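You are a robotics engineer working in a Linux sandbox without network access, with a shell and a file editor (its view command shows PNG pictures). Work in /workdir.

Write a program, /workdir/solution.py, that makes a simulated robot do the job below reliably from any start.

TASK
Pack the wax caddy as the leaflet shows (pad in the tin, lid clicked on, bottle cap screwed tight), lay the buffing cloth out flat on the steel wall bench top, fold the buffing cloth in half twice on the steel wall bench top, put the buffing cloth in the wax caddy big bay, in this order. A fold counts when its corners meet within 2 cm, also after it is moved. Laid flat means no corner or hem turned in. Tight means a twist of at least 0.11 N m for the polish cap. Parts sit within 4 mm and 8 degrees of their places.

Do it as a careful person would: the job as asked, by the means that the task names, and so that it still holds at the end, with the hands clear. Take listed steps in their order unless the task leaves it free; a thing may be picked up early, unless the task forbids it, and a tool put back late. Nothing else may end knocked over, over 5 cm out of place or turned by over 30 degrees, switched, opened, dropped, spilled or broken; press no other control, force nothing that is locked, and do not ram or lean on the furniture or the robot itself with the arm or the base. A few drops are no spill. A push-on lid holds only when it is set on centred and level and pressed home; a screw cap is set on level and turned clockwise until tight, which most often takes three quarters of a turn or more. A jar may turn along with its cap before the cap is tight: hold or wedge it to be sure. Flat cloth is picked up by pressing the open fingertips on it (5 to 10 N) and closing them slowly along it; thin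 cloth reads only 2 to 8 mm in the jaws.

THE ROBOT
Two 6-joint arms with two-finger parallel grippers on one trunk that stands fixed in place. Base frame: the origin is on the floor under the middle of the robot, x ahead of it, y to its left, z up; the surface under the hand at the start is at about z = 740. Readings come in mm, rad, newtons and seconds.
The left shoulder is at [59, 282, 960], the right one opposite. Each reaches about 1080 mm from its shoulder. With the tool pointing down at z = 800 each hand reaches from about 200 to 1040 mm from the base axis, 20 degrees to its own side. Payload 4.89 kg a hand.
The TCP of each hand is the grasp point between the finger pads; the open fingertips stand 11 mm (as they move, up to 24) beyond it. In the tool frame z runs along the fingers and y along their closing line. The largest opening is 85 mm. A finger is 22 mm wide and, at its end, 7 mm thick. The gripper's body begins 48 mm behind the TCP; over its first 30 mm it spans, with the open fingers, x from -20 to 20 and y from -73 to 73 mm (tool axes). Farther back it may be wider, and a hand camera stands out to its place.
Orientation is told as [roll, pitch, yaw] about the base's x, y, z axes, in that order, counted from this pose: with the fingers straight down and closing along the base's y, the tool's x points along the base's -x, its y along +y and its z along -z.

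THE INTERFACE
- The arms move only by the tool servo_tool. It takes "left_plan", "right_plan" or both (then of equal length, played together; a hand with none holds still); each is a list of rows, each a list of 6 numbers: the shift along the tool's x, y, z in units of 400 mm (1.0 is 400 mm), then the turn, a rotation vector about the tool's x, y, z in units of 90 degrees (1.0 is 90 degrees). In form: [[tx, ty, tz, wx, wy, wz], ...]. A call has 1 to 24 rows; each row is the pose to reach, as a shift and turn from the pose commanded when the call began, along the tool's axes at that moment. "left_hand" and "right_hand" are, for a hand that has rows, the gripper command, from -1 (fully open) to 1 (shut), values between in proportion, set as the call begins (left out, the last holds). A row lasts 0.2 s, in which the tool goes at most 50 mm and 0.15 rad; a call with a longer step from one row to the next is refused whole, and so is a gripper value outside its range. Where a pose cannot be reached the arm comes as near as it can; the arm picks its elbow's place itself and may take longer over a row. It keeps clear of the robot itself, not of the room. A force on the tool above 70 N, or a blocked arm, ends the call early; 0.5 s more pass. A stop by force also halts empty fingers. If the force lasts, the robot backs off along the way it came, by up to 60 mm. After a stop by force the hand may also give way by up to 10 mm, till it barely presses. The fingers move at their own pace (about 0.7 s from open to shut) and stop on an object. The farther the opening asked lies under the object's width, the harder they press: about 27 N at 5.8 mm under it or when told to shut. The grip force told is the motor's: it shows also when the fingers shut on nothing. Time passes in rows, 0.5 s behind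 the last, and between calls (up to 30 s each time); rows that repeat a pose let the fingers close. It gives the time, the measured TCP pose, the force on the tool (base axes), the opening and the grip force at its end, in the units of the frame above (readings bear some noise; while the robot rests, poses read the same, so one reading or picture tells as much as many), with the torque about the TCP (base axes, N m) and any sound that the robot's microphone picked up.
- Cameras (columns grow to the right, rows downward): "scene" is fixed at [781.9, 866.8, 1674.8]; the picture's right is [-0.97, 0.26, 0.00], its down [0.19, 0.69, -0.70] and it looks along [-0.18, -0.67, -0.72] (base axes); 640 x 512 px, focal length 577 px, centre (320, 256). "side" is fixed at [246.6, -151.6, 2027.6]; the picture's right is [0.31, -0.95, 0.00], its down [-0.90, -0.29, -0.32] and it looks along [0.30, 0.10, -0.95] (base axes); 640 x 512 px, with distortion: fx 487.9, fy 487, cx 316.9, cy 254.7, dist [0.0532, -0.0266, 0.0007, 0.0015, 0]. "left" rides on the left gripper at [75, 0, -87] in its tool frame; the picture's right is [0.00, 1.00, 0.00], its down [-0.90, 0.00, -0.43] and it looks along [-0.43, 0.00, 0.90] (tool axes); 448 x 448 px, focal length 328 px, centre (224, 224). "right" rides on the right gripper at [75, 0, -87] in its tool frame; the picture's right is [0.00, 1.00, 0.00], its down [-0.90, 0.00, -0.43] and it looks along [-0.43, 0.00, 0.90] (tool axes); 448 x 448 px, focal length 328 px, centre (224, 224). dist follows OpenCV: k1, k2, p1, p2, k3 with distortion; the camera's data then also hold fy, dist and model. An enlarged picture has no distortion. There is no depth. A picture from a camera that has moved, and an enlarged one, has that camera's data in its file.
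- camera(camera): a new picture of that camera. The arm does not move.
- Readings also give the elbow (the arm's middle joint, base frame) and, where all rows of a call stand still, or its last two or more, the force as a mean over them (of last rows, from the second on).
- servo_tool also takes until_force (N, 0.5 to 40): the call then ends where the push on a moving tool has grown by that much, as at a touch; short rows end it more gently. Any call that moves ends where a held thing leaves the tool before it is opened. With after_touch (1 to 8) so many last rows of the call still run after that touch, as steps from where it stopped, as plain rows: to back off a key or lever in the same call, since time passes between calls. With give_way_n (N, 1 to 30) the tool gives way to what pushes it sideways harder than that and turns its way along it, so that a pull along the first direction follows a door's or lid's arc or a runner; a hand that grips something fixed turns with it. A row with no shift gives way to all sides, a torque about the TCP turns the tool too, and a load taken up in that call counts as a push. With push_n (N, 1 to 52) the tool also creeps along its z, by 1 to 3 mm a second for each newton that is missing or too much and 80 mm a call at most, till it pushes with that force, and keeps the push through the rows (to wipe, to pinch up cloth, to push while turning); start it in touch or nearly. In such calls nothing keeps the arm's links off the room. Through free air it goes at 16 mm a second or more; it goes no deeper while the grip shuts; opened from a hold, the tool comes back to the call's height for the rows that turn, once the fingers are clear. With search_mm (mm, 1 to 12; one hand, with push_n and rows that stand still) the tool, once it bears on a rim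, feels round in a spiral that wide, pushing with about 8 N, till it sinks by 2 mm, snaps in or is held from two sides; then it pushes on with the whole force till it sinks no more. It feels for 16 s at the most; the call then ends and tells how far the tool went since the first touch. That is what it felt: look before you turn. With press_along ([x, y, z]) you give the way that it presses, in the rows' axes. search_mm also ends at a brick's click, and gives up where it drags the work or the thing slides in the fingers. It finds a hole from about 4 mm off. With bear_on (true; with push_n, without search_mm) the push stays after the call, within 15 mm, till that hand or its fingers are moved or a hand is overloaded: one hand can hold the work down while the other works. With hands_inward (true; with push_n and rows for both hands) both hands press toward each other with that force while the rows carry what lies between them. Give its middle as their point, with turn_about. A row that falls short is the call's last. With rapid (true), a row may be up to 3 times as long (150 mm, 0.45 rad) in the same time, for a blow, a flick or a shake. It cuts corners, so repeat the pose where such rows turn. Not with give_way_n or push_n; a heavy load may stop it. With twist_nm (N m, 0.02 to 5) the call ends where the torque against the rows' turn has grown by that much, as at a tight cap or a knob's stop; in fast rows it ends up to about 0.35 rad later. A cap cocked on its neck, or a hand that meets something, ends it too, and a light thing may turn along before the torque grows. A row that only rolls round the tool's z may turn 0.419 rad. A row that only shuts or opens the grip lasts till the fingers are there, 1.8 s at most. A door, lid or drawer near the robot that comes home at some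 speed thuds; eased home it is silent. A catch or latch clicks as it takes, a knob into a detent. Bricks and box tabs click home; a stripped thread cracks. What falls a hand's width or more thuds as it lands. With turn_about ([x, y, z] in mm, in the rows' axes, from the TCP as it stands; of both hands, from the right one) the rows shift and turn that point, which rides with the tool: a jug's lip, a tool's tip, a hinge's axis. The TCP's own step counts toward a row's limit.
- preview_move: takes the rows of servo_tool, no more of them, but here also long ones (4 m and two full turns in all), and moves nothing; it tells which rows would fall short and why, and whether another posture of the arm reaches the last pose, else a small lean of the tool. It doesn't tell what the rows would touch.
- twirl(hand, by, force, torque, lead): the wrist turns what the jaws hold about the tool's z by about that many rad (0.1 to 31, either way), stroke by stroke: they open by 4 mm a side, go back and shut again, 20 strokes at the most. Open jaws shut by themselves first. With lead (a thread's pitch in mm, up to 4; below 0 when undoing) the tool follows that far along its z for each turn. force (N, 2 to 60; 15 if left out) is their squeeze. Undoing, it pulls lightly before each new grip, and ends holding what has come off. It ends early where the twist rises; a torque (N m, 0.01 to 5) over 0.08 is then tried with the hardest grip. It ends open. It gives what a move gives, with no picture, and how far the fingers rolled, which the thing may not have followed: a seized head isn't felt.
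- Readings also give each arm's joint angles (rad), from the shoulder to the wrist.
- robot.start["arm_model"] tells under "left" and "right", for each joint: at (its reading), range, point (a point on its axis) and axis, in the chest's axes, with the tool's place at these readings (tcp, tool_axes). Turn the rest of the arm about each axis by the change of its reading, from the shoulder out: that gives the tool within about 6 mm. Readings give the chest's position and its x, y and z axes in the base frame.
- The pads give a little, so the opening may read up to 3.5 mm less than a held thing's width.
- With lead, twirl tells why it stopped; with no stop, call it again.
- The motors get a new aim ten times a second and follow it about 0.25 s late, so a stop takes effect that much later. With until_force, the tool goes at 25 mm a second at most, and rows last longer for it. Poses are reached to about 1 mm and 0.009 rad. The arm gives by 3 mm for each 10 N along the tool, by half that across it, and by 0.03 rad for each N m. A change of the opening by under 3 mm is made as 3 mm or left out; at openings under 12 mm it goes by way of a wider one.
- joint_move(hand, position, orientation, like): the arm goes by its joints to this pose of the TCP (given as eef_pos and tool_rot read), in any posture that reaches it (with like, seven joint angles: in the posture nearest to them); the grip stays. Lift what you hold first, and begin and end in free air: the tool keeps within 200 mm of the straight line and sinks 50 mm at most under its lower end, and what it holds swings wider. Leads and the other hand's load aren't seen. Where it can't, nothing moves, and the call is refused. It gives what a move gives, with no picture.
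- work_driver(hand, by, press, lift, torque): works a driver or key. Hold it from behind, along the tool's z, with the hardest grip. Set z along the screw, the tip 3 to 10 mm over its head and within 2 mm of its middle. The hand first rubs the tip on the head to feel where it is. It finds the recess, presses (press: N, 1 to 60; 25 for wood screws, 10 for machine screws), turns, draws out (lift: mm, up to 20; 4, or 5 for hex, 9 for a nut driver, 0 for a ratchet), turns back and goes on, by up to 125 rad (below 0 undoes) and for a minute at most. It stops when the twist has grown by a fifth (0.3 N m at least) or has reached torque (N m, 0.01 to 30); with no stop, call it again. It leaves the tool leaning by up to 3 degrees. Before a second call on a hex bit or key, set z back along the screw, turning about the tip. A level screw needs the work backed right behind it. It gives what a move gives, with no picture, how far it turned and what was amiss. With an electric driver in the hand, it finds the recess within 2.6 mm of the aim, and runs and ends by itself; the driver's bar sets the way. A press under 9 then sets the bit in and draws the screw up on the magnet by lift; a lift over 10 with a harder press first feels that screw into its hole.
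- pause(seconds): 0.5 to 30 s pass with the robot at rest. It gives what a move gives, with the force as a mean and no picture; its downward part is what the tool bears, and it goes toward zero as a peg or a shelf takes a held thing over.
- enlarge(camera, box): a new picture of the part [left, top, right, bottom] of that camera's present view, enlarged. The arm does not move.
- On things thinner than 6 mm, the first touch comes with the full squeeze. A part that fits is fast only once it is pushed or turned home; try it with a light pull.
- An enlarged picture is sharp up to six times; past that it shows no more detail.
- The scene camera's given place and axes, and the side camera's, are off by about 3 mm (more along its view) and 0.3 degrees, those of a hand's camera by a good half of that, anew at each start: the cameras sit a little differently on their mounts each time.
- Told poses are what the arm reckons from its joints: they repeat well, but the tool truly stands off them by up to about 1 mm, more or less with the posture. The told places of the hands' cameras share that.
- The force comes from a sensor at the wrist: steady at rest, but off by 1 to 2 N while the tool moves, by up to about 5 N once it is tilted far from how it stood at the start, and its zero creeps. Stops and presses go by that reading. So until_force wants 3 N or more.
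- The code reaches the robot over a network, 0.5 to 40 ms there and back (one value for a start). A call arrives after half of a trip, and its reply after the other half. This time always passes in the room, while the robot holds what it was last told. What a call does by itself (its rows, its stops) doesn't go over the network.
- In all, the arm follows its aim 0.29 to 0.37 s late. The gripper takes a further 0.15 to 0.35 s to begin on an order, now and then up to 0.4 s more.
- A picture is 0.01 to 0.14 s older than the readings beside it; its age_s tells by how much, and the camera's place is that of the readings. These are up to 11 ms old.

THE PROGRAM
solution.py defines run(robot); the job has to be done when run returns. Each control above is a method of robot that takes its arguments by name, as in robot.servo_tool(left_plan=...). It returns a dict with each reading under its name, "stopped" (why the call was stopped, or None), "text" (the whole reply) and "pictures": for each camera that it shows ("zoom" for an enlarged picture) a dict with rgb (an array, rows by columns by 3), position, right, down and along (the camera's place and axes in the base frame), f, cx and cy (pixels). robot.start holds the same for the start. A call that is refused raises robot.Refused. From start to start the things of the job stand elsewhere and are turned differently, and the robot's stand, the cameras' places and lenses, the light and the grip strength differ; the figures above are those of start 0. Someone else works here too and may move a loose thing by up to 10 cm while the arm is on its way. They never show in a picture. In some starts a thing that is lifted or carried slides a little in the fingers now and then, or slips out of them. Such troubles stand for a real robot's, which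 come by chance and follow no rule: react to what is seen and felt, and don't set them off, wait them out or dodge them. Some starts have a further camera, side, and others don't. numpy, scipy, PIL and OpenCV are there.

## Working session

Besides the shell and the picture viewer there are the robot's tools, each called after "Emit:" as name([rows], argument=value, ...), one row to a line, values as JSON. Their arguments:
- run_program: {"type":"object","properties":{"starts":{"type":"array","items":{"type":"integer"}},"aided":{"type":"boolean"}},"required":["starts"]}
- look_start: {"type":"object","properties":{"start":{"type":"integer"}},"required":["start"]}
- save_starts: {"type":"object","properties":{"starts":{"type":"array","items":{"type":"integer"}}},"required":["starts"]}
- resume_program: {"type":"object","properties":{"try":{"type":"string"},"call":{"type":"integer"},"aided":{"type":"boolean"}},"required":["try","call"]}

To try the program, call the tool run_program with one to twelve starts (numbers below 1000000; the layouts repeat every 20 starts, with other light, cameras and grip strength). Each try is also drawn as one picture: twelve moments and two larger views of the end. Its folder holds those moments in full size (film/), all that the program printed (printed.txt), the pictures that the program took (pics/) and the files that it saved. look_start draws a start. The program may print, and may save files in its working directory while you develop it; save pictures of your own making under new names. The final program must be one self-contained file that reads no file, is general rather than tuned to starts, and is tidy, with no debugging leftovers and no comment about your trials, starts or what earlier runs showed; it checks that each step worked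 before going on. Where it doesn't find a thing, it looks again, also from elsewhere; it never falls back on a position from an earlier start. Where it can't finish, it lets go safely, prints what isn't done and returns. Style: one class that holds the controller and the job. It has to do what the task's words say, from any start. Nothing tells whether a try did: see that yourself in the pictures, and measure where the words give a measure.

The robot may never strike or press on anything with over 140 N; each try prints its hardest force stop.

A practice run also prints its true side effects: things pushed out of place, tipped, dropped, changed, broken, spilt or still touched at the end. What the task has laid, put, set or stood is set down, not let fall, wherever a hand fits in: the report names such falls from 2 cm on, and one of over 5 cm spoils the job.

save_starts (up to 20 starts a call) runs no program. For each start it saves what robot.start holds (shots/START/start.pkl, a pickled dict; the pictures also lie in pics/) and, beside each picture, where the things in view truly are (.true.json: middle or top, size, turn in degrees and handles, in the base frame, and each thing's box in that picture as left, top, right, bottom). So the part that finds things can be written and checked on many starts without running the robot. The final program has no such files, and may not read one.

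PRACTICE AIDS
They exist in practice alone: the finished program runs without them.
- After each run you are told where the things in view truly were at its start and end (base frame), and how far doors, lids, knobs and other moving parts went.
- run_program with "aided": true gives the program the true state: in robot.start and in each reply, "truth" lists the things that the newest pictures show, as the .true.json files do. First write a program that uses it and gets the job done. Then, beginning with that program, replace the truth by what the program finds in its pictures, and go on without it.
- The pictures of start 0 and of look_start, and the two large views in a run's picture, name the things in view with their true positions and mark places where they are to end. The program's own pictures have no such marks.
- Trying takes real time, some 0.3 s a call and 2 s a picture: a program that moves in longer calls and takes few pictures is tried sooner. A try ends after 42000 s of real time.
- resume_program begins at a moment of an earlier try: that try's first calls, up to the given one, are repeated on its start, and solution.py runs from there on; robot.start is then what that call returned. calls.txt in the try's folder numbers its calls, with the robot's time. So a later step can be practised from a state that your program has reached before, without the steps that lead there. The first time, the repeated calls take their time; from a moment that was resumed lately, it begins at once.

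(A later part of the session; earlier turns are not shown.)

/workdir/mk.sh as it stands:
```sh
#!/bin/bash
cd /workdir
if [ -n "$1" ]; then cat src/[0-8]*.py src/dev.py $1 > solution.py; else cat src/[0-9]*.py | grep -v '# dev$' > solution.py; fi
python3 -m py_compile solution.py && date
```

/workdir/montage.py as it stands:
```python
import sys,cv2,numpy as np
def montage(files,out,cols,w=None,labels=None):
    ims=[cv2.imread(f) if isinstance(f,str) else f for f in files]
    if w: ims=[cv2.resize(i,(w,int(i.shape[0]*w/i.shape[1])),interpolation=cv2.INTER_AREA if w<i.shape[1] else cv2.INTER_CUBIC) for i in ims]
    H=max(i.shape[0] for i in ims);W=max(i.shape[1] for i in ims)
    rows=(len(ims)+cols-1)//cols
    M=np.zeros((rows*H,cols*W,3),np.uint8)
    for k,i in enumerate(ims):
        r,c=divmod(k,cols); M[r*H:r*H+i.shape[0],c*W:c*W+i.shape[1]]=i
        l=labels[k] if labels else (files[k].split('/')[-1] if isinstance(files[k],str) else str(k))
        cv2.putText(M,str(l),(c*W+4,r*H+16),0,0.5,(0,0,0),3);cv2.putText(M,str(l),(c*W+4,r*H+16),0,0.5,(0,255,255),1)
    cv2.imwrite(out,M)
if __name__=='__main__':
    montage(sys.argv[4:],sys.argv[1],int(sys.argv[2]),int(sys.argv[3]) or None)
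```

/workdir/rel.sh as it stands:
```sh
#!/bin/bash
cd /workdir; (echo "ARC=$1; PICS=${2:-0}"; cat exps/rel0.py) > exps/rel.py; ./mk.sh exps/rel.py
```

Emit:
resume_program(try="059_start174", call=331, aided=true)

```text
start 174: the program ran to its end; ended at 514 s after 4 calls; force stops 0; side effects: wx cloth is still touched; picture: runs/062_start174/film.png
truly, at the start (base frame, mm): paste wax tin middle [572.0, 426.0, 759.0], turned -66.0 degrees; polish bottle middle [370.0, 212.0, 784.0], turned 7.0 degrees; detail brush middle [482.0, 69.0, 778.0], turned 33.0 degrees; applicator pad middle [529.0, 209.0, 748.0], turned -164.0 degrees; wax tin lid middle [528.0, -43.0, 752.0], turned 34.0 degrees; polish cap middle [417.0, 120.0, 748.0], turned -172.0 degrees; buffing cloth middle [697.0, 314.0, 754.0], its own corners [[730.0, 356.0, 741.0], [790.0, 302.0, 760.0], [607.0, 227.0, 741.0], [675.0, 401.0, 741.0]], 32% lying open; steel wall bench top top [580.0, -45.0, 740.0], turned -90.0 degrees; wax caddy big bay top [591.0, -380.0, 744.0], turned -90.0 degrees; leaflet middle [782.0, -27.0, 873.0], turned -90.0 degrees; wax caddy middle [630.0, -380.0, 755.0], turned -90.0 degrees
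truly, at the end (base frame, mm): paste wax tin middle [744.0, -311.0, 763.0], turned 69.0 degrees; polish bottle middle [742.0, -389.0, 788.0], turned 14.0 degrees; detail brush middle [744.0, -454.0, 782.0], turned 33.0 degrees; applicator pad middle [743.0, -311.0, 786.0], turned -102.0 degrees; wax tin lid middle [744.0, -311.0, 786.0], turned -175.0 degrees; polish cap middle [742.0, -389.0, 831.0], turned -110.0 degrees; buffing cloth middle [407.0, 25.0, 764.0], its own corners [[532.0, 104.0, 749.0], [537.0, 103.0, 741.0], [307.0, 94.0, 836.0], [304.0, 92.0, 842.0]], 42% lying open; steel wall bench top top [580.0, -45.0, 740.0], turned -90.0 degrees; wax caddy big bay top [594.0, -378.0, 744.0], turned -90.0 degrees
FAILED KeyError('size') Traceback (most recent call last):
  File "solution.py", line 1555, in run
    brief(s,'look',F0)
    ~~~~~^^^^^^^^^^^^^
  File "solution.py", line 1545, in brief
    print(tag,'tips',(t-[*far,TABLE]).round(),'mid',(np.array(c['centre'])-[*far,TABLE]).round(1),'size',c['size'],(O-[*far,TABLE]).round().astype(int).tolist())
                                                                                                         ~^^^^^^^^
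KeyError: 'size'

[]
```

```bash
cd /workdir; sed -i "s/'size',c\['size'\],/'hull x',(np.sort(np.array(c['corners'])[:,0])-far[0]).round(),/" exps/rel0.py; ./rel.sh "((-137,141,-.1,QUARTER),(-70,111,.3,2.0),(-36,62,.5,2.35),(-16,15,.6,2.7))" 1
```

```text
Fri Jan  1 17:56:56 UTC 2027
```

Emit:
resume_program(try="059_start173", call=346, aided=true)

```text
start 173: the program ran to its end; ended at 608 s after 22 calls; force stops 0; side effects: none; picture: runs/063_start173/film.png
truly, at the start (base frame, mm): paste wax tin middle [456.0, -11.0, 759.0], turned -91.0 degrees; polish bottle middle [615.0, 4.0, 784.0], turned -109.0 degrees; detail brush middle [616.0, 484.0, 778.0], turned 80.0 degrees; applicator pad middle [602.0, 265.0, 748.0], turned -20.0 degrees; wax tin lid middle [512.0, 79.0, 752.0], turned 156.0 degrees; polish cap middle [733.0, 83.0, 748.0], turned 71.0 degrees; buffing cloth middle [810.0, 313.0, 755.0], its own corners [[852.0, 398.0, 741.0], [908.0, 325.0, 759.0], [739.0, 238.0, 741.0], [780.0, 383.0, 742.0]], 30% lying open; steel wall bench top top [680.0, -45.0, 740.0], turned -90.0 degrees; wax caddy big bay top [691.0, -380.0, 744.0], turned -90.0 degrees; wax caddy middle [730.0, -380.0, 755.0], turned -90.0 degrees
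truly, at the end (base frame, mm): paste wax tin middle [841.0, -306.0, 763.0], turned 62.0 degrees; polish bottle middle [840.0, -383.0, 788.0], turned -124.0 degrees; detail brush middle [838.0, -450.0, 782.0], turned 80.0 degrees; wax tin lid middle [841.0, -306.0, 786.0], turned -68.0 degrees; polish cap middle [840.0, -383.0, 831.0], turned 111.0 degrees; buffing cloth middle [586.0, 52.0, 745.0], its own corners [[648.0, 121.0, 741.0], [660.0, 123.0, 751.0], [662.0, 122.0, 744.0], [647.0, 124.0, 742.0]], 26% lying open; steel wall bench top top [680.0, -45.0, 740.0], turned -90.0 degrees; wax caddy big bay top [691.0, -370.0, 744.0], turned -92.0 degrees; leaflet middle [934.0, -34.0, 873.0], turned -92.0 degrees; wax caddy middle [730.0, -371.0, 755.0], turned -92.0 degrees
look tips [-222.  -19.   83.] mid [-131.4  -71.5   24. ] hull x [-235. -231.    2.    6.] [[3, -1, 1], [-231, 3, 99], [-231, 2, 102], [2, 2, 3]]
look tips [-139.  -19.  142.] mid [-100.4  -74.5   50. ] hull x [-141. -138.   -2.   12.] [[-1, 0, 1], [-141, 2, 160], [-141, 2, 163], [-2, 3, 3]]
look tips [-76. -19. 111.] mid [-78.4 -74.5  37. ] hull x [-142. -125.   -2.   12.] [[-1, 0, 1], [-70, 2, 129], [-69, 2, 131], [-2, 3, 3]]
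look tips [-42. -19.  61.] mid [-66.4 -73.5  17. ] hull x [-135. -121.   -2.   12.] [[-1, 0, 1], [-33, 3, 78], [-32, 2, 79], [-2, 3, 3]]
laid tips [-22. -19.  15.] mid [-58.4 -71.5   7. ] hull x [-124. -123.    4.   10.] [[6, -2, 1], [-12, 3, 32], [-10, 2, 32], [4, 1, 6]]
end tips [ -81. -122.  274.] mid [-54.4 -71.5   5. ] hull x [-124. -123.   19.   22.] [[8, -2, 1], [20, 0, 11], [22, -1, 4], [7, 1, 2]]
[]
```

Emit:
resume_program(try="059_start174", call=331, aided=true)

```text
start 174: the program ran to its end; ended at 531 s after 22 calls; force stops 0; side effects: none; picture: runs/064_start174/film.png
truly, at the start (base frame, mm): paste wax tin middle [572.0, 426.0, 759.0], turned -66.0 degrees; polish bottle middle [370.0, 212.0, 784.0], turned 7.0 degrees; detail brush middle [482.0, 69.0, 778.0], turned 33.0 degrees; applicator pad middle [529.0, 209.0, 748.0], turned -164.0 degrees; wax tin lid middle [528.0, -43.0, 752.0], turned 34.0 degrees; polish cap middle [417.0, 120.0, 748.0], turned -172.0 degrees; buffing cloth middle [697.0, 314.0, 754.0], its own corners [[730.0, 356.0, 741.0], [790.0, 302.0, 760.0], [607.0, 227.0, 741.0], [675.0, 401.0, 741.0]], 32% lying open; steel wall bench top top [580.0, -45.0, 740.0], turned -90.0 degrees; wax caddy big bay top [591.0, -380.0, 744.0], turned -90.0 degrees; leaflet middle [782.0, -27.0, 873.0], turned -90.0 degrees; wax caddy middle [630.0, -380.0, 755.0], turned -90.0 degrees
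truly, at the end (base frame, mm): paste wax tin middle [744.0, -311.0, 763.0], turned 69.0 degrees; polish bottle middle [742.0, -389.0, 788.0], turned 14.0 degrees; detail brush middle [744.0, -454.0, 782.0], turned 33.0 degrees; wax tin lid middle [744.0, -311.0, 786.0], turned -175.0 degrees; polish cap middle [742.0, -389.0, 831.0], turned -110.0 degrees; buffing cloth middle [480.0, 31.0, 745.0], its own corners [[535.0, 103.0, 744.0], [540.0, 102.0, 741.0], [538.0, 106.0, 745.0], [544.0, 100.0, 743.0]], 24% lying open; steel wall bench top top [580.0, -45.0, 740.0], turned -90.0 degrees; wax caddy big bay top [594.0, -378.0, 744.0], turned -90.0 degrees; leaflet middle [782.0, -27.0, 873.0], turned -90.0 degrees; wax caddy middle [633.0, -378.0, 755.0], turned -90.0 degrees
look tips [-222.  -20.   84.] mid [-130.9  -64.7   24. ] hull x [-233. -232.   -2.   11.] [[-7, 14, 9], [-2, 14, 1], [-229, 4, 96], [-232, 2, 103]]
look tips [-138.  -15.  141.] mid [-99.9 -63.7  49. ] hull x [-141. -132.   -4.   14.] [[-10, 15, 9], [-4, 14, 1], [-141, 9, 156], [-140, 7, 162]]
look tips [-78. -10. 111.] mid [-78.9 -62.7  36. ] hull x [-149. -122.   -4.   14.] [[-10, 15, 9], [-4, 14, 1], [-75, 14, 126], [-72, 12, 131]]
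look tips [-43.  -8.  63.] mid [-64.9 -60.7  17. ] hull x [-137. -115.   -4.   14.] [[-10, 14, 9], [-4, 14, 1], [-37, 17, 77], [-34, 14, 81]]
laid tips [-24.  -7.  14.] mid [-58.9 -58.7   6. ] hull x [-134. -118.    3.   13.] [[-3, 12, 10], [3, 12, 1], [-16, 17, 28], [-13, 15, 31]]
end tips [ -83. -109.  276.] mid [-56.9 -58.7   5. ] hull x [-134. -118.    1.   13.] [[-2, 13, 4], [3, 12, 1], [1, 16, 5], [7, 10, 3]]
[]
```

```bash
cd /workdir; python3 montage.py m1.png 6 330 $(ls runs/063*/p0*.png | sed -n '2p;4p;6p;8p;9p;10p') $(ls runs/064*/p0*.png | sed -n '2p;4p;6p;8p;9p;10p')
```

```text
(no output)
```

View /workdir/m1.png

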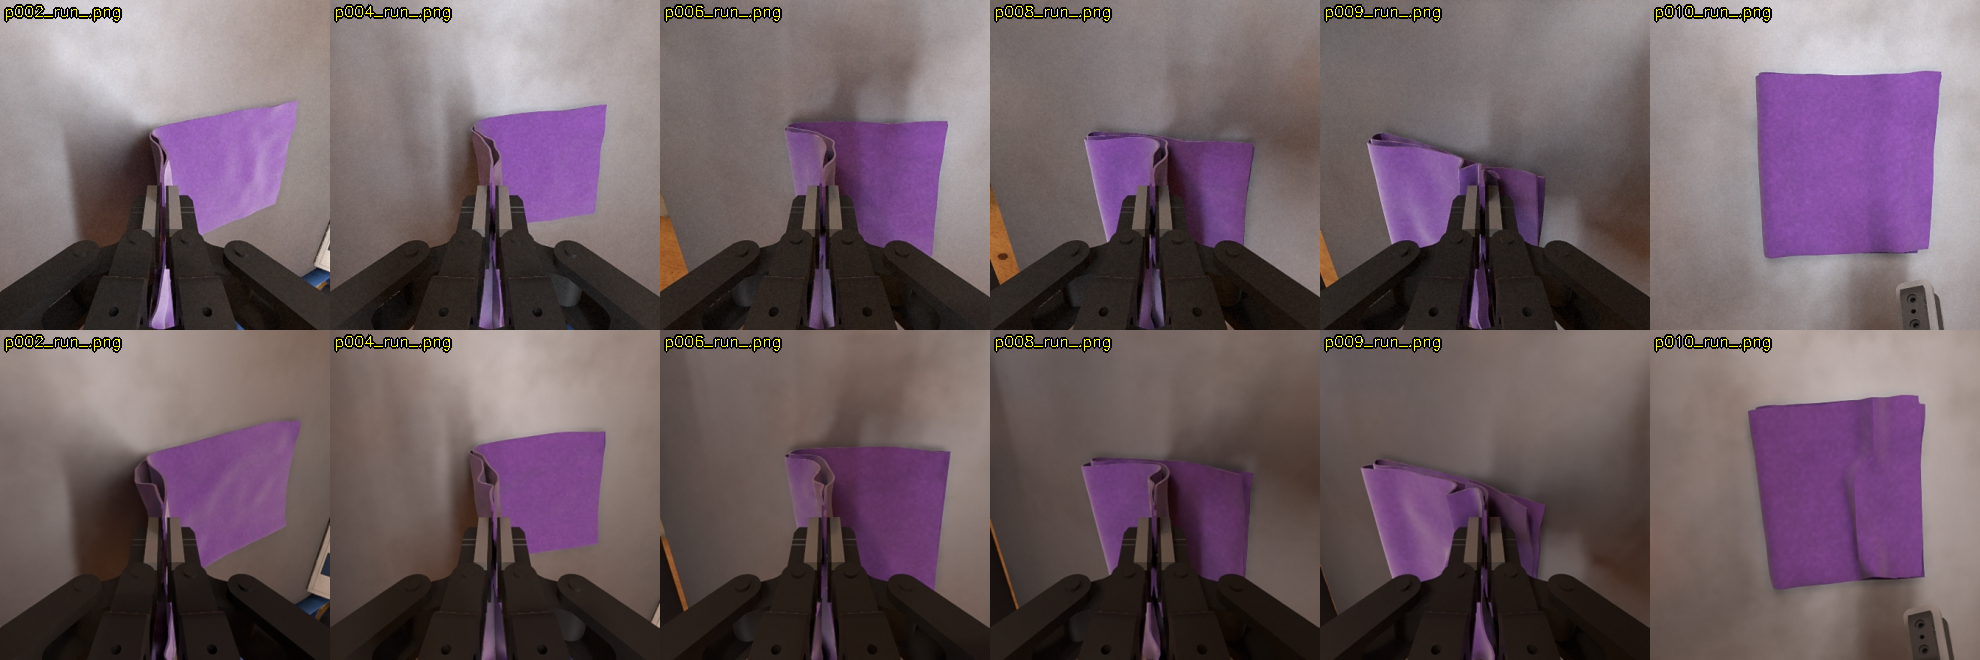

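```bash
cd /workdir; ./rel.sh "((-139,131,-.1,QUARTER),(-77,103,.3,2.0),(-45,57,.5,2.35),(-16,17,.6,2.7))"
```

```text
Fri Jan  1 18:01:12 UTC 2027
```

Emit:
resume_program(try="059_start173", call=346, aided=true)

```text
start 173: the program ran to its end; ended at 607 s after 18 calls; force stops 0; side effects: none; picture: runs/065_start173/film.png
truly, at the start (base frame, mm): paste wax tin middle [456.0, -11.0, 759.0], turned -91.0 degrees; polish bottle middle [615.0, 4.0, 784.0], turned -109.0 degrees; detail brush middle [616.0, 484.0, 778.0], turned 80.0 degrees; applicator pad middle [602.0, 265.0, 748.0], turned -20.0 degrees; wax tin lid middle [512.0, 79.0, 752.0], turned 156.0 degrees; polish cap middle [733.0, 83.0, 748.0], turned 71.0 degrees; buffing cloth middle [810.0, 313.0, 755.0], its own corners [[852.0, 398.0, 741.0], [908.0, 325.0, 759.0], [739.0, 238.0, 741.0], [780.0, 383.0, 742.0]], 30% lying open; steel wall bench top top [680.0, -45.0, 740.0], turned -90.0 degrees; wax caddy big bay top [691.0, -380.0, 744.0], turned -90.0 degrees; wax caddy middle [730.0, -380.0, 755.0], turned -90.0 degrees
truly, at the end (base frame, mm): paste wax tin middle [841.0, -306.0, 763.0], turned 62.0 degrees; polish bottle middle [840.0, -383.0, 788.0], turned -124.0 degrees; detail brush middle [838.0, -450.0, 782.0], turned 80.0 degrees; wax tin lid middle [841.0, -306.0, 786.0], turned -68.0 degrees; polish cap middle [840.0, -383.0, 831.0], turned 111.0 degrees; buffing cloth middle [575.0, 53.0, 744.0], its own corners [[646.0, 122.0, 741.0], [639.0, 127.0, 748.0], [644.0, 126.0, 745.0], [645.0, 125.0, 743.0]], 26% lying open; steel wall bench top top [680.0, -45.0, 740.0], turned -90.0 degrees; wax caddy big bay top [691.0, -370.0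, 744.0], turned -92.0 degrees; leaflet middle [934.0, -34.0, 873.0], turned -92.0 degrees; wax caddy middle [730.0, -371.0, 755.0], turned -92.0 degrees
look tips [-222.  -19.   83.] mid [-131.4  -71.5   24. ] hull x [-235. -231.    2.    6.] [[3, -1, 1], [-231, 3, 99], [-231, 2, 102], [2, 2, 3]]
look tips [-141.  -19.  132.] mid [-102.4  -73.5   45. ] hull x [-154. -140.   -1.   11.] [[0, 0, 1], [-143, 3, 151], [-142, 2, 153], [-1, 3, 3]]
look tips [-82. -19. 103.] mid [-83.4 -73.5  33. ] hull x [-148. -135.   -1.   11.] [[0, 0, 1], [-77, 2, 121], [-75, 2, 122], [-1, 3, 3]]
look tips [-51. -19.  57.] mid [-74.4 -73.5  15. ] hull x [-148. -135.   -1.   11.] [[0, 0, 1], [-43, 3, 74], [-41, 3, 75], [-1, 3, 3]]
laid tips [-22. -18.  16.] mid [-65.4 -70.5   6. ] hull x [-143. -137.    5.   10.] [[6, -1, 1], [-11, 3, 33], [-10, 3, 33], [5, 1, 3]]
end tips [ -80. -123.  275.] mid [-65.4 -70.5   4. ] hull x [-143. -137.    4.    9.] [[6, -1, 1], [-1, 4, 8], [4, 3, 5], [5, 2, 3]]
[]
```

Emit:
resume_program(try="059_start174", call=331, aided=true)

```text
start 174: the program ran to its end; ended at 530 s after 18 calls; force stops 0; side effects: none; picture: runs/066_start174/film.png
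truly, at the start (base frame, mm): paste wax tin middle [572.0, 426.0, 759.0], turned -66.0 degrees; polish bottle middle [370.0, 212.0, 784.0], turned 7.0 degrees; detail brush middle [482.0, 69.0, 778.0], turned 33.0 degrees; applicator pad middle [529.0, 209.0, 748.0], turned -164.0 degrees; wax tin lid middle [528.0, -43.0, 752.0], turned 34.0 degrees; polish cap middle [417.0, 120.0, 748.0], turned -172.0 degrees; buffing cloth middle [697.0, 314.0, 754.0], its own corners [[730.0, 356.0, 741.0], [790.0, 302.0, 760.0], [607.0, 227.0, 741.0], [675.0, 401.0, 741.0]], 32% lying open; steel wall bench top top [580.0, -45.0, 740.0], turned -90.0 degrees; wax caddy big bay top [591.0, -380.0, 744.0], turned -90.0 degrees; leaflet middle [782.0, -27.0, 873.0], turned -90.0 degrees; wax caddy middle [630.0, -380.0, 755.0], turned -90.0 degrees
truly, at the end (base frame, mm): paste wax tin middle [744.0, -311.0, 763.0], turned 69.0 degrees; polish bottle middle [742.0, -389.0, 788.0], turned 14.0 degrees; detail brush middle [744.0, -454.0, 782.0], turned 33.0 degrees; wax tin lid middle [744.0, -311.0, 786.0], turned -175.0 degrees; polish cap middle [742.0, -389.0, 831.0], turned -110.0 degrees; buffing cloth middle [471.0, 31.0, 744.0], its own corners [[533.0, 103.0, 743.0], [539.0, 103.0, 741.0], [527.0, 109.0, 745.0], [541.0, 103.0, 744.0]], 27% lying open; steel wall bench top top [580.0, -45.0, 740.0], turned -90.0 degrees; wax caddy big bay top [594.0, -378.0, 744.0], turned -90.0 degrees; leaflet middle [782.0, -27.0, 873.0], turned -90.0 degrees; wax caddy middle [633.0, -378.0, 755.0], turned -90.0 degrees
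look tips [-222.  -20.   84.] mid [-130.9  -64.7   24. ] hull x [-233. -232.   -2.   11.] [[-7, 14, 9], [-2, 14, 1], [-229, 4, 96], [-232, 2, 103]]
look tips [-140.  -14.  131.] mid [-101.9  -63.7   44. ] hull x [-155. -135.   -4.   14.] [[-9, 15, 9], [-4, 14, 1], [-143, 10, 146], [-142, 7, 153]]
look tips [-84. -11. 104.] mid [-82.9 -62.7  32. ] hull x [-153. -130.   -3.   14.] [[-9, 15, 9], [-3, 14, 1], [-81, 14, 118], [-78, 11, 123]]
look tips [-52.  -9.  56.] mid [-72.9 -61.7  15. ] hull x [-150. -131.   -3.   14.] [[-9, 15, 9], [-3, 14, 1], [-46, 16, 70], [-43, 13, 74]]
laid tips [-23.  -7.  18.] mid [-65.9 -58.7   6. ] hull x [-145. -134.    1.   12.] [[-5, 14, 10], [1, 13, 1], [-16, 18, 31], [-12, 15, 35]]
end tips [ -82. -109.  275.] mid [-65.9 -58.7   4. ] hull x [-145. -135.    4.   11.] [[-4, 13, 3], [2, 13, 1], [-10, 19, 5], [4, 13, 4]]
[]
```

```bash
cd /workdir; python3 montage.py m1.png 4 448 $(ls runs/065*/p0*.png | tail -2) $(ls runs/066*/p0*.png | tail -2)
```

```text
(no output)
```

View /workdir/m1.png

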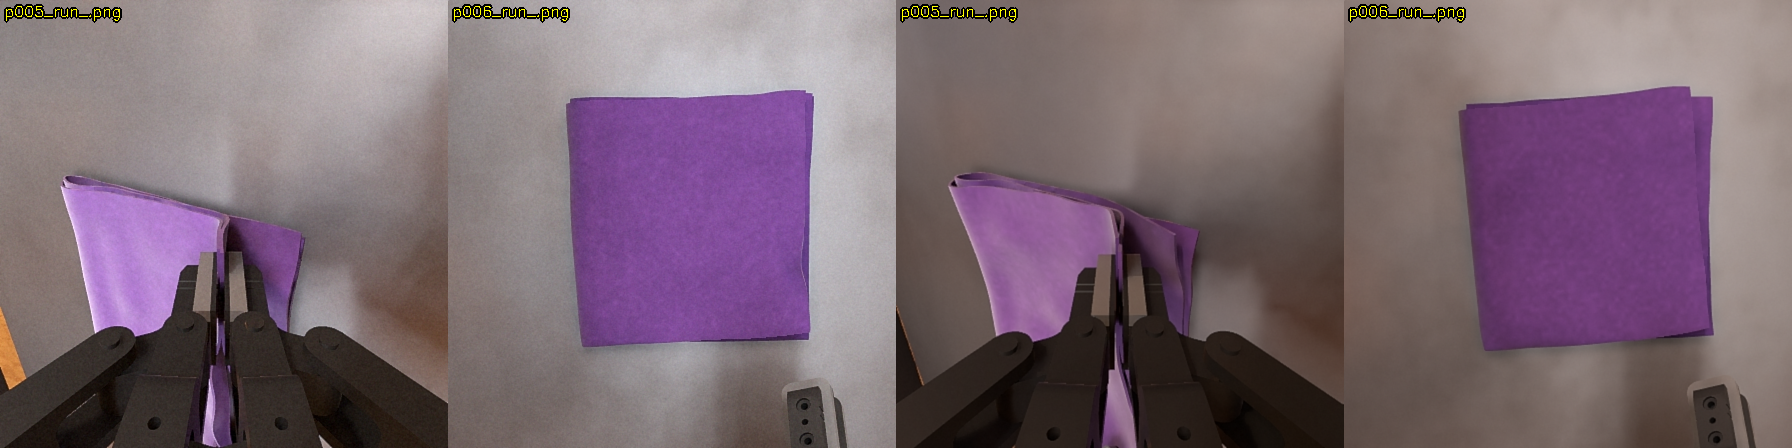

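```bash
cd /workdir && ls && cat rel.sh && cat exps/rel.py && cat src/70_fold.py
```

```text
__pycache__
chain.py
cv1.py
ear.py
exp.py
exps
fl.py
lay.py
lg.py
lr.py
m1.png
m2.png
m3.png
mk.sh
mock.py
mock2.py
mock3.py
mock4.py
montage.py
off.py
pics
rel.sh
runs
sf.py
shots
show_truth.py
solution.py
src
st.py
st2.py
start0
t_corner.py
t_fit.py
t_fit2.py
t_flat.py
t_flat2.py
t_survey.py
tf.py
tools.py
v
variants.txt
vg.py
vh.py
vs.py
#!/bin/bash
cd /workdir; (echo "ARC=$1; PICS=${2:-0}"; cat exps/rel0.py) > exps/rel.py; ./mk.sh exps/rel.py
ARC=((-139,131,-.1,QUARTER),(-77,103,.3,2.0),(-45,57,.5,2.35),(-16,17,.6,2.7)); PICS=0
FARX={164:606.4,165:636.5,166:618.6,167:640.3,168:564.2,169:603,170:596.8,171:624.5,172:635.4,173:640.4,174:536.9,175:641.9}
def brief(s,tag,far):
    c=s.T.get('buffing cloth'); O=s.own(); t=s.fingertips('left')
    print(tag,'tips',(t-[*far,TABLE]).round(),'mid',(np.array(c['centre'])-[*far,TABLE]).round(1),'hull x',(np.sort(np.array(c['corners'])[:,0])-far[0]).round(),(O-[*far,TABLE]).round().astype(int).tolist())
def run(robot):
    import traceback,os,re
    k=int((re.findall(r'start(\d+)',os.getcwd()) or [0])[-1]); s=Dev(robot)
    try:
        y=s.fingertips('left')[1]; width=y-s.fingertips('right')[1]; far=np.array([FARX[k],y+INSET]); near=far-(CLOTH-10,0); F0=far.copy()
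        s.swing(far,0.0,width,(-258,50,-0.4,0.6),(-222,83,-0.5,0.87))
        for step in ARC:
            s.note(robot.pause(seconds=.5)); seen=s.outermost(s.picture('left',[*far,TABLE],70),far,DIAGONALS[0])
            if PICS: s.picture('left')
            brief(s,'look',F0)
            if seen is not None: far=np.array([min(far[0],seen[0]-2),seen[1]-2])
            s.swing(far,s.bearing(far-near),width,*(step if isinstance(step,list) else [step]))
        s.picture('left'); brief(s,'laid',F0)
        s.withdraw(15,{"left":(26,0,10),"right":(0,-22,16)}); mid=far-CLOTH/4
        s.fly({'left':[s.raised('left',930),s.eye(mid,400,yaw=-QUARTER)]},{'left':85}); s.picture('left',[*mid,TABLE],140); brief(s,'end',F0)
    except Exception as e: print('FAILED',repr(e),traceback.format_exc()[-600:])
    print([l for l in open('log.txt') if 'SHORT' in l or 'STOP' in l])

    # -------------------------------------------------------- folding and stowing

    def fold_across(self, middles):
        """Lifts the cloth at both ends of the crease till its halves hang, and lays them down toward the caddy."""
        near, far = middles[[1, 3]]
        along = self.unit(far - near)
        turn, yaws = self.wrap(self.bearing(along) - QUARTER), (QUARTER, QUARTER)
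        ends = far - 12 * along, near + 12 * along
        if not self.pinch({hand: (xy, turn + QUARTER) for hand, xy in zip(HANDS, ends)}, [20]):
            return False
        width = np.linalg.norm(ends[0] - ends[1]) + 1
        last = np.array([min(680, self.leaflet[:, 0].min() - 45) - CLOTH / 2, self.work[1] - 56])
        while self.span("left", self.leaning(last + (width / 2, 0), TABLE + 14, 0.0, (0, -1), STEEP)) > 785:
            last[1] += 3

        def way(*steps):
            return [(last + (0, back), TABLE + z, -QUARTER, yaws, (0, -1), lean * STEEP) for back, z, lean in steps]
        self.abreast([(np.mean(ends, 0), TABLE + 155, turn, yaws), *way((290, 148, 0))], width, step=25, hold=3)
        self.abreast(way((155, 115, 0.15), (100, 70, 0.45)), width, step=148, turn=0.4, rapid=True)
        self.abreast(way((60, 42, 0.85), (25, 25, 1), (0, 14, 1)), width, step=20)
        self.say("fold1 laid")  # dev
        return True

    def withdraw(self, opening, shifts):
        """Opens the hands, draws them off the cloth by {hand: shift} and raises them."""
        self.stand(dict.fromkeys(shifts, opening))
        self.follow({hand: [self.pose(hand) + [*shift, 0, 0, 0] + [0, 0, up, 0, 0, 0] for up in (0, 80)]
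                     for hand, shift in shifts.items()}, step=12)

    def view_strip(self, heel):
        """The near and the far open corner of the once folded cloth, or None if its layers do not cover."""
        middle = heel + (CLOTH / 2, CLOTH / 4)
        self.fly({"left": [self.raised("left", 930), self.eye(middle, 400, (0, 90))]}, {"left": 85})
        self.note(self.robot.pause(seconds=0.5))
        pic = self.picture("left", [*middle, TABLE], 200)
        far, near, hinge = (self.outermost(pic, middle + np.sign(way) * (CLOTH / 2, CLOTH / 4), way)
                            for way in DIAGONALS[[0, 1, 3]])
        self.log("STRIP heel", heel, "near", near, "far", far, "hinge", hinge); self.report()  # dev
        if any(xy is None for xy in (far, near, hinge)):
            return None
        covered = np.linalg.norm(far - near) < CLOTH + 12 and np.linalg.norm(far - hinge) < CLOTH / 2 + 8
        return (near, far) if covered else None

    def catch_hem(self, heel, corner, entry):
        """While the right hand lifts the strip by its heel, the left one slips a finger under the near hem, entry
        from the crease, runs along that hem to the open corner and shuts on both layers."""
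        def left(x, y, z, opening):
            return self.spatula(heel + (x, y), TABLE + z, -QUARTER, (-1, 0), opening)

        def right(x, y, z):
            return self.leaning(heel + (x, y), TABLE + z, 0.0, (0, -1), STEEP)
        x, y = corner - heel
        self.fly({"left": [self.at(heel + (0, 150), 900, -QUARTER)]}, {"left": 76})
        for *place, opening, lifted, step in (
                (-20, 85, 60, 76, (20, 26, 42), 20), (-14, entry, 8, 76, (20, 26, 42), 20),
                (22, entry, 8, 76, (20, 26, 42), 10), (22, 48, 9, 44, (20, 26, 42), 6),
                (20, 64, 9, 12, (18, 24, 34), 6), (20 + x / 2, 94, 7.4, 12, (16, 21, 26), 10),
                (21 + x, y - 21, 7.4, 12, (15, 19, 22), 10)):
            self.follow({"left": [left(*place, opening)], "right": [right(*lifted)]}, step=step, turn=0.11,
                        grips={"left": opening})
            self.short({"left": left(*place, opening), "right": right(*lifted)})  # dev
            if place[1] == entry or self.PEEK and place[1] < 70: self.peek("at%d_%d" % tuple(place[:2]))  # dev
        self.stand({"left": 0})
        self.peek("caught")  # dev
        return self.holds_cloth(*HANDS) and self.opening("left") > TWO_PLIES[0]

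    def swing(self, far, turn, width, *way):
        """Moves the held hem along the strip through steps of (x, z, lean, twist): the place of the left fingertips
        from the far corner, their lean, and the twist of the right hand, which holds the hem nearer to its edge."""
        ahead, aside = self.turned(np.eye(2), turn)
        paths = {hand: [] for hand in HANDS}
        for x, z, lean, twist in way:
            xy = far + x * ahead - INSET * aside
            paths["left"].append(self.leaning(xy, TABLE + z, turn - QUARTER, ahead, lean))
            paths["right"].append(self.leaning(xy - 9 * np.cos(twist) * ahead - width * aside,
                                               TABLE + z + 9 * np.sin(twist), turn - twist, -aside, STEEP))
        self.follow(paths, step=20, turn=0.11)
        self.short({hand: path[-1] for hand, path in paths.items()})  # dev

    def fold_over(self, far):
        """Draws the strip back from the leaflet and lays the held hem over onto the far one, which the left camera
        keeps in sight and which can only come nearer; gives the middle of the folded cloth."""
        y = self.fingertips("left")[1]
        width = y - self.fingertips("right")[1]
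        far = np.array([min(far[0] - 40, self.leaflet[:, 0].min() - 150), y + INSET])
        near = far - (CLOTH - 10, 0)
        self.swing(far, 0.0, width, (-258, 50, -0.4, 0.6), (-222, 83, -0.5, 0.87))
        for step in ((-137, 141, -0.1, QUARTER), (-70, 111, 0.3, 2.0), (-36, 62, 0.5, 2.35), (-16, 15, 0.6, 2.7)):
            self.note(self.robot.pause(seconds=0.5))
            seen = self.outermost(self.picture("left", [*far, TABLE], 70), far, DIAGONALS[0])
            self.log("FAR expected", far, "seen", seen, "tips", self.fingertips("left")); self.report()  # dev
            if seen is not None:
                far = np.array([min(far[0], seen[0] - 2), seen[1] - 2])
            self.swing(far, self.bearing(far - near), width, step)
        self.peek("laid")  # dev
        self.withdraw(15, {"left": (26, 0, 10), "right": (0, -22, 16)})
        return far - CLOTH / 4

    def fold_twice(self):
        """Folds the flat cloth; gives the middles of its sides, or None if a fold does not measure right."""
        for _ in range(4):
            middles, size = self.gauge("left", self.cloth.mean(0), 210)
            if size.min() < CLOTH - 20:
                return None
            if self.fold_across(middles):
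                break
        else:
            return None
        heel, back_off = self.fingertips("right")[:2] - (12, 18), (0, -17, 14)
        held = self.holds_cloth(*HANDS)
        self.withdraw(24, {"left": back_off})
        for entry in (30, 20):
            corners = self.view_strip(heel) if held else None
            if corners is None:
                break
            if self.catch_hem(heel, corners[0], entry):
                middles, size = self.gauge("right", self.fold_over(corners[1]), 140)
                stagger = self.stagger()
                print(f"The folded cloth measures {size[0]:.0f} by {size[1]:.0f} mm, staggered by {stagger:.0f} mm.")
                return middles if np.abs(size - CLOTH / 2 - 2).max() < 8 and stagger < 21 else None
            self.withdraw(24, {"left": (-30, 0, 15)})
            held = self.holds_cloth("right")
        self.withdraw(24, {"right": back_off})
        return None

    def unfold(self):
        """Shakes a folded cloth out by its far left corner, a free one after either fold; False if it did not."""
        corners = self.corners(self.view_cloth(self.work))
        if not corners or self.share() > 0.6:
            return False
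        return self.hoist(max(corners, key=lambda corner: corner.xy @ DIAGONALS[0]), 30, TWO_PLIES[1])

    def stow(self, middles, heel):
        """Takes the folded cloth by the corner where all its layers join, the one nearest to heel, and draws it
        cornerwise over the caddy's rim into the bay; gives where that corner then is."""
        centre = middles.mean(0)
        heel = min(middles + np.roll(middles, 1, 0) - centre, key=lambda xy: np.linalg.norm(xy - heel))
        ahead, forward = self.unit(heel - centre), DIAGONALS[3]
        depth, opening = 23, 56
        start, end = heel - depth * ahead, self.caddy["bay"] + (98 - depth) * forward
        if not self.pinch({"right": (start, self.bearing(-ahead))}, [15], opening=opening):
            return heel
        self.report()  # dev
        turns = [start, end - np.clip((end - start) @ forward, 0, 330) * forward, end]
        tail, way = centre, [self.leaning(start, TABLE + 20, self.bearing(-ahead))]
        for first, second in zip(turns, turns[1:]):
            for xy in np.linspace(first, second, int(np.linalg.norm(second - first) / 20) + 2)[1:]:
                tail = xy + 70 * self.unit(tail - xy)
                z = np.interp(np.linalg.norm(xy - end), (0, 60, 260, 330), (760, 800, 800, 760))
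                way.append(self.leaning(xy, z, self.bearing(tail - xy)))
        self.move("right", *way, self.leaning(end, 750, way[-1][5]), step=25)
        self.say("in bay", ["right"]); self.report()  # dev
        heel = self.pose("right")[:2] + depth * forward
        self.unpinch(["right"], opening)
        return heel

    def fold_cloth(self):
        """Lays the cloth flat and folds it, anew if a fold goes wrong; gives the middles of its sides."""
        self.work = np.array([min(760, self.leaflet[:, 0].min() - 45) - 195, max(self.caddy["bay"][1] + 380, 10)])
        self.flatten(hung=False)
        while (middles := self.fold_twice()) is None:
            print("The folds did not come out right; the cloth is laid flat again.")
            self.flatten(hung=self.unfold())
        return middles

    def stow_cloth(self, middles):
        heel = middles.mean(0) - 100
        for _ in range(3):
            heel = self.stow(middles, heel)
            middles, size = self.gauge("right", self.spot_cloth("right", heel, 310)[1], 140)
            if middles is None or size.max() > 180:
                break
            if np.abs(self.cloth - self.caddy["bay"]).max() < 108:
                return
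        raise Unfinished("the cloth does not lie folded in the bay")
```

```bash
cd /workdir && ./rel.sh "((-138,134,-.1,QUARTER),(-75,106,.3,2.0),(-41,59,.5,2.35),(-12,17,.6,2.7))" && grep -n "^ARC" solution.py
```

```text
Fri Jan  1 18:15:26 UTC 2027
1541:ARC=((-138,134,-.1,QUARTER),(-75,106,.3,2.0),(-41,59,.5,2.35),(-12,17,.6,2.7)); PICS=0
```

Emit:
resume_program(try="059_start173", call=346, aided=true)

```text
start 173: the program ran to its end; ended at 607 s after 18 calls; force stops 0; side effects: none; picture: runs/067_start173/film.png
truly, at the start (base frame, mm): paste wax tin middle [456.0, -11.0, 759.0], turned -91.0 degrees; polish bottle middle [615.0, 4.0, 784.0], turned -109.0 degrees; detail brush middle [616.0, 484.0, 778.0], turned 80.0 degrees; applicator pad middle [602.0, 265.0, 748.0], turned -20.0 degrees; wax tin lid middle [512.0, 79.0, 752.0], turned 156.0 degrees; polish cap middle [733.0, 83.0, 748.0], turned 71.0 degrees; buffing cloth middle [810.0, 313.0, 755.0], its own corners [[852.0, 398.0, 741.0], [908.0, 325.0, 759.0], [739.0, 238.0, 741.0], [780.0, 383.0, 742.0]], 30% lying open; steel wall bench top top [680.0, -45.0, 740.0], turned -90.0 degrees; wax caddy big bay top [691.0, -380.0, 744.0], turned -90.0 degrees; wax caddy middle [730.0, -380.0, 755.0], turned -90.0 degrees
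truly, at the end (base frame, mm): paste wax tin middle [841.0, -306.0, 763.0], turned 62.0 degrees; polish bottle middle [840.0, -383.0, 788.0], turned -124.0 degrees; detail brush middle [838.0, -450.0, 782.0], turned 80.0 degrees; wax tin lid middle [841.0, -306.0, 786.0], turned -68.0 degrees; polish cap middle [840.0, -383.0, 831.0], turned 111.0 degrees; buffing cloth middle [577.0, 54.0, 744.0], its own corners [[647.0, 122.0, 741.0], [644.0, 127.0, 749.0], [648.0, 126.0, 745.0], [646.0, 125.0, 743.0]], 27% lying open; steel wall bench top top [680.0, -45.0, 740.0], turned -90.0 degrees; wax caddy big bay top [691.0, -370.0, 744.0], turned -92.0 degrees; leaflet middle [934.0, -34.0, 873.0], turned -92.0 degrees; wax caddy middle [730.0, -371.0, 755.0], turned -92.0 degrees
look tips [-222.  -19.   83.] mid [-131.4  -71.5   24. ] hull x [-235. -231.    2.    6.] [[3, -1, 1], [-231, 3, 99], [-231, 2, 102], [2, 2, 3]]
look tips [-140.  -19.  135.] mid [-102.4  -73.5   46. ] hull x [-142. -139.   -2.   11.] [[0, 0, 1], [-142, 2, 153], [-141, 2, 156], [-2, 3, 3]]
look tips [-81. -19. 106.] mid [-82.4 -73.5  34. ] hull x [-147. -133.   -1.   11.] [[0, 0, 1], [-75, 2, 125], [-74, 1, 126], [-1, 3, 3]]
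look tips [-47. -18.  59.] mid [-72.4 -73.5  17. ] hull x [-147. -133.   -1.   11.] [[0, 0, 1], [-38, 3, 76], [-36, 3, 77], [-1, 3, 3]]
laid tips [-18. -19.  17.] mid [-63.4 -70.5   6. ] hull x [-140. -135.    6.   10.] [[7, -1, 1], [-7, 3, 33], [-6, 2, 34], [6, 1, 3]]
end tips [ -80. -121.  275.] mid [-63.4 -69.5   4. ] hull x [-141. -135.    8.    9.] [[7, -1, 1], [4, 4, 9], [8, 3, 5], [6, 2, 3]]
[]
```

Emit:
resume_program(try="059_start174", call=331, aided=true)

```text
start 174: the program ran to its end; ended at 531 s after 18 calls; force stops 0; side effects: none; picture: runs/068_start174/film.png
truly, at the start (base frame, mm): paste wax tin middle [572.0, 426.0, 759.0], turned -66.0 degrees; polish bottle middle [370.0, 212.0, 784.0], turned 7.0 degrees; detail brush middle [482.0, 69.0, 778.0], turned 33.0 degrees; applicator pad middle [529.0, 209.0, 748.0], turned -164.0 degrees; wax tin lid middle [528.0, -43.0, 752.0], turned 34.0 degrees; polish cap middle [417.0, 120.0, 748.0], turned -172.0 degrees; buffing cloth middle [697.0, 314.0, 754.0], its own corners [[730.0, 356.0, 741.0], [790.0, 302.0, 760.0], [607.0, 227.0, 741.0], [675.0, 401.0, 741.0]], 32% lying open; steel wall bench top top [580.0, -45.0, 740.0], turned -90.0 degrees; wax caddy big bay top [591.0, -380.0, 744.0], turned -90.0 degrees; leaflet middle [782.0, -27.0, 873.0], turned -90.0 degrees; wax caddy middle [630.0, -380.0, 755.0], turned -90.0 degrees
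truly, at the end (base frame, mm): paste wax tin middle [744.0, -311.0, 763.0], turned 69.0 degrees; polish bottle middle [742.0, -389.0, 788.0], turned 14.0 degrees; detail brush middle [744.0, -454.0, 782.0], turned 33.0 degrees; wax tin lid middle [744.0, -311.0, 786.0], turned -175.0 degrees; polish cap middle [742.0, -389.0, 831.0], turned -110.0 degrees; buffing cloth middle [473.0, 31.0, 744.0], its own corners [[534.0, 103.0, 743.0], [540.0, 103.0, 741.0], [530.0, 108.0, 745.0], [544.0, 102.0, 745.0]], 27% lying open; steel wall bench top top [580.0, -45.0, 740.0], turned -90.0 degrees; wax caddy big bay top [594.0, -378.0, 744.0], turned -90.0 degrees; leaflet middle [782.0, -27.0, 873.0], turned -90.0 degrees; wax caddy middle [633.0, -378.0, 755.0], turned -90.0 degrees
look tips [-222.  -20.   84.] mid [-130.9  -64.7   24. ] hull x [-233. -232.   -2.   11.] [[-7, 14, 9], [-2, 14, 1], [-229, 4, 96], [-232, 2, 103]]
look tips [-139.  -14.  134.] mid [-100.9  -63.7   45. ] hull x [-151. -134.   -4.   14.] [[-10, 15, 9], [-4, 14, 1], [-141, 10, 149], [-141, 7, 155]]
look tips [-83. -10. 106.] mid [-81.9 -62.7  33. ] hull x [-150. -129.   -4.   14.] [[-9, 15, 9], [-4, 14, 1], [-80, 14, 121], [-77, 12, 126]]
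look tips [-49.  -9.  59.] mid [-71.9 -61.7  16. ] hull x [-150. -130.   -4.   14.] [[-9, 15, 9], [-4, 14, 1], [-42, 16, 73], [-39, 13, 77]]
laid tips [-21.  -7.  17.] mid [-63.9 -58.7   6. ] hull x [-142. -132.    2.   13.] [[-4, 13, 10], [2, 13, 1], [-13, 18, 31], [-10, 15, 34]]
end tips [ -83. -109.  275.] mid [-63.9 -58.7   4. ] hull x [-143. -133.    7.   12.] [[-3, 13, 3], [3, 13, 1], [-7, 18, 5], [7, 12, 5]]
[]
```

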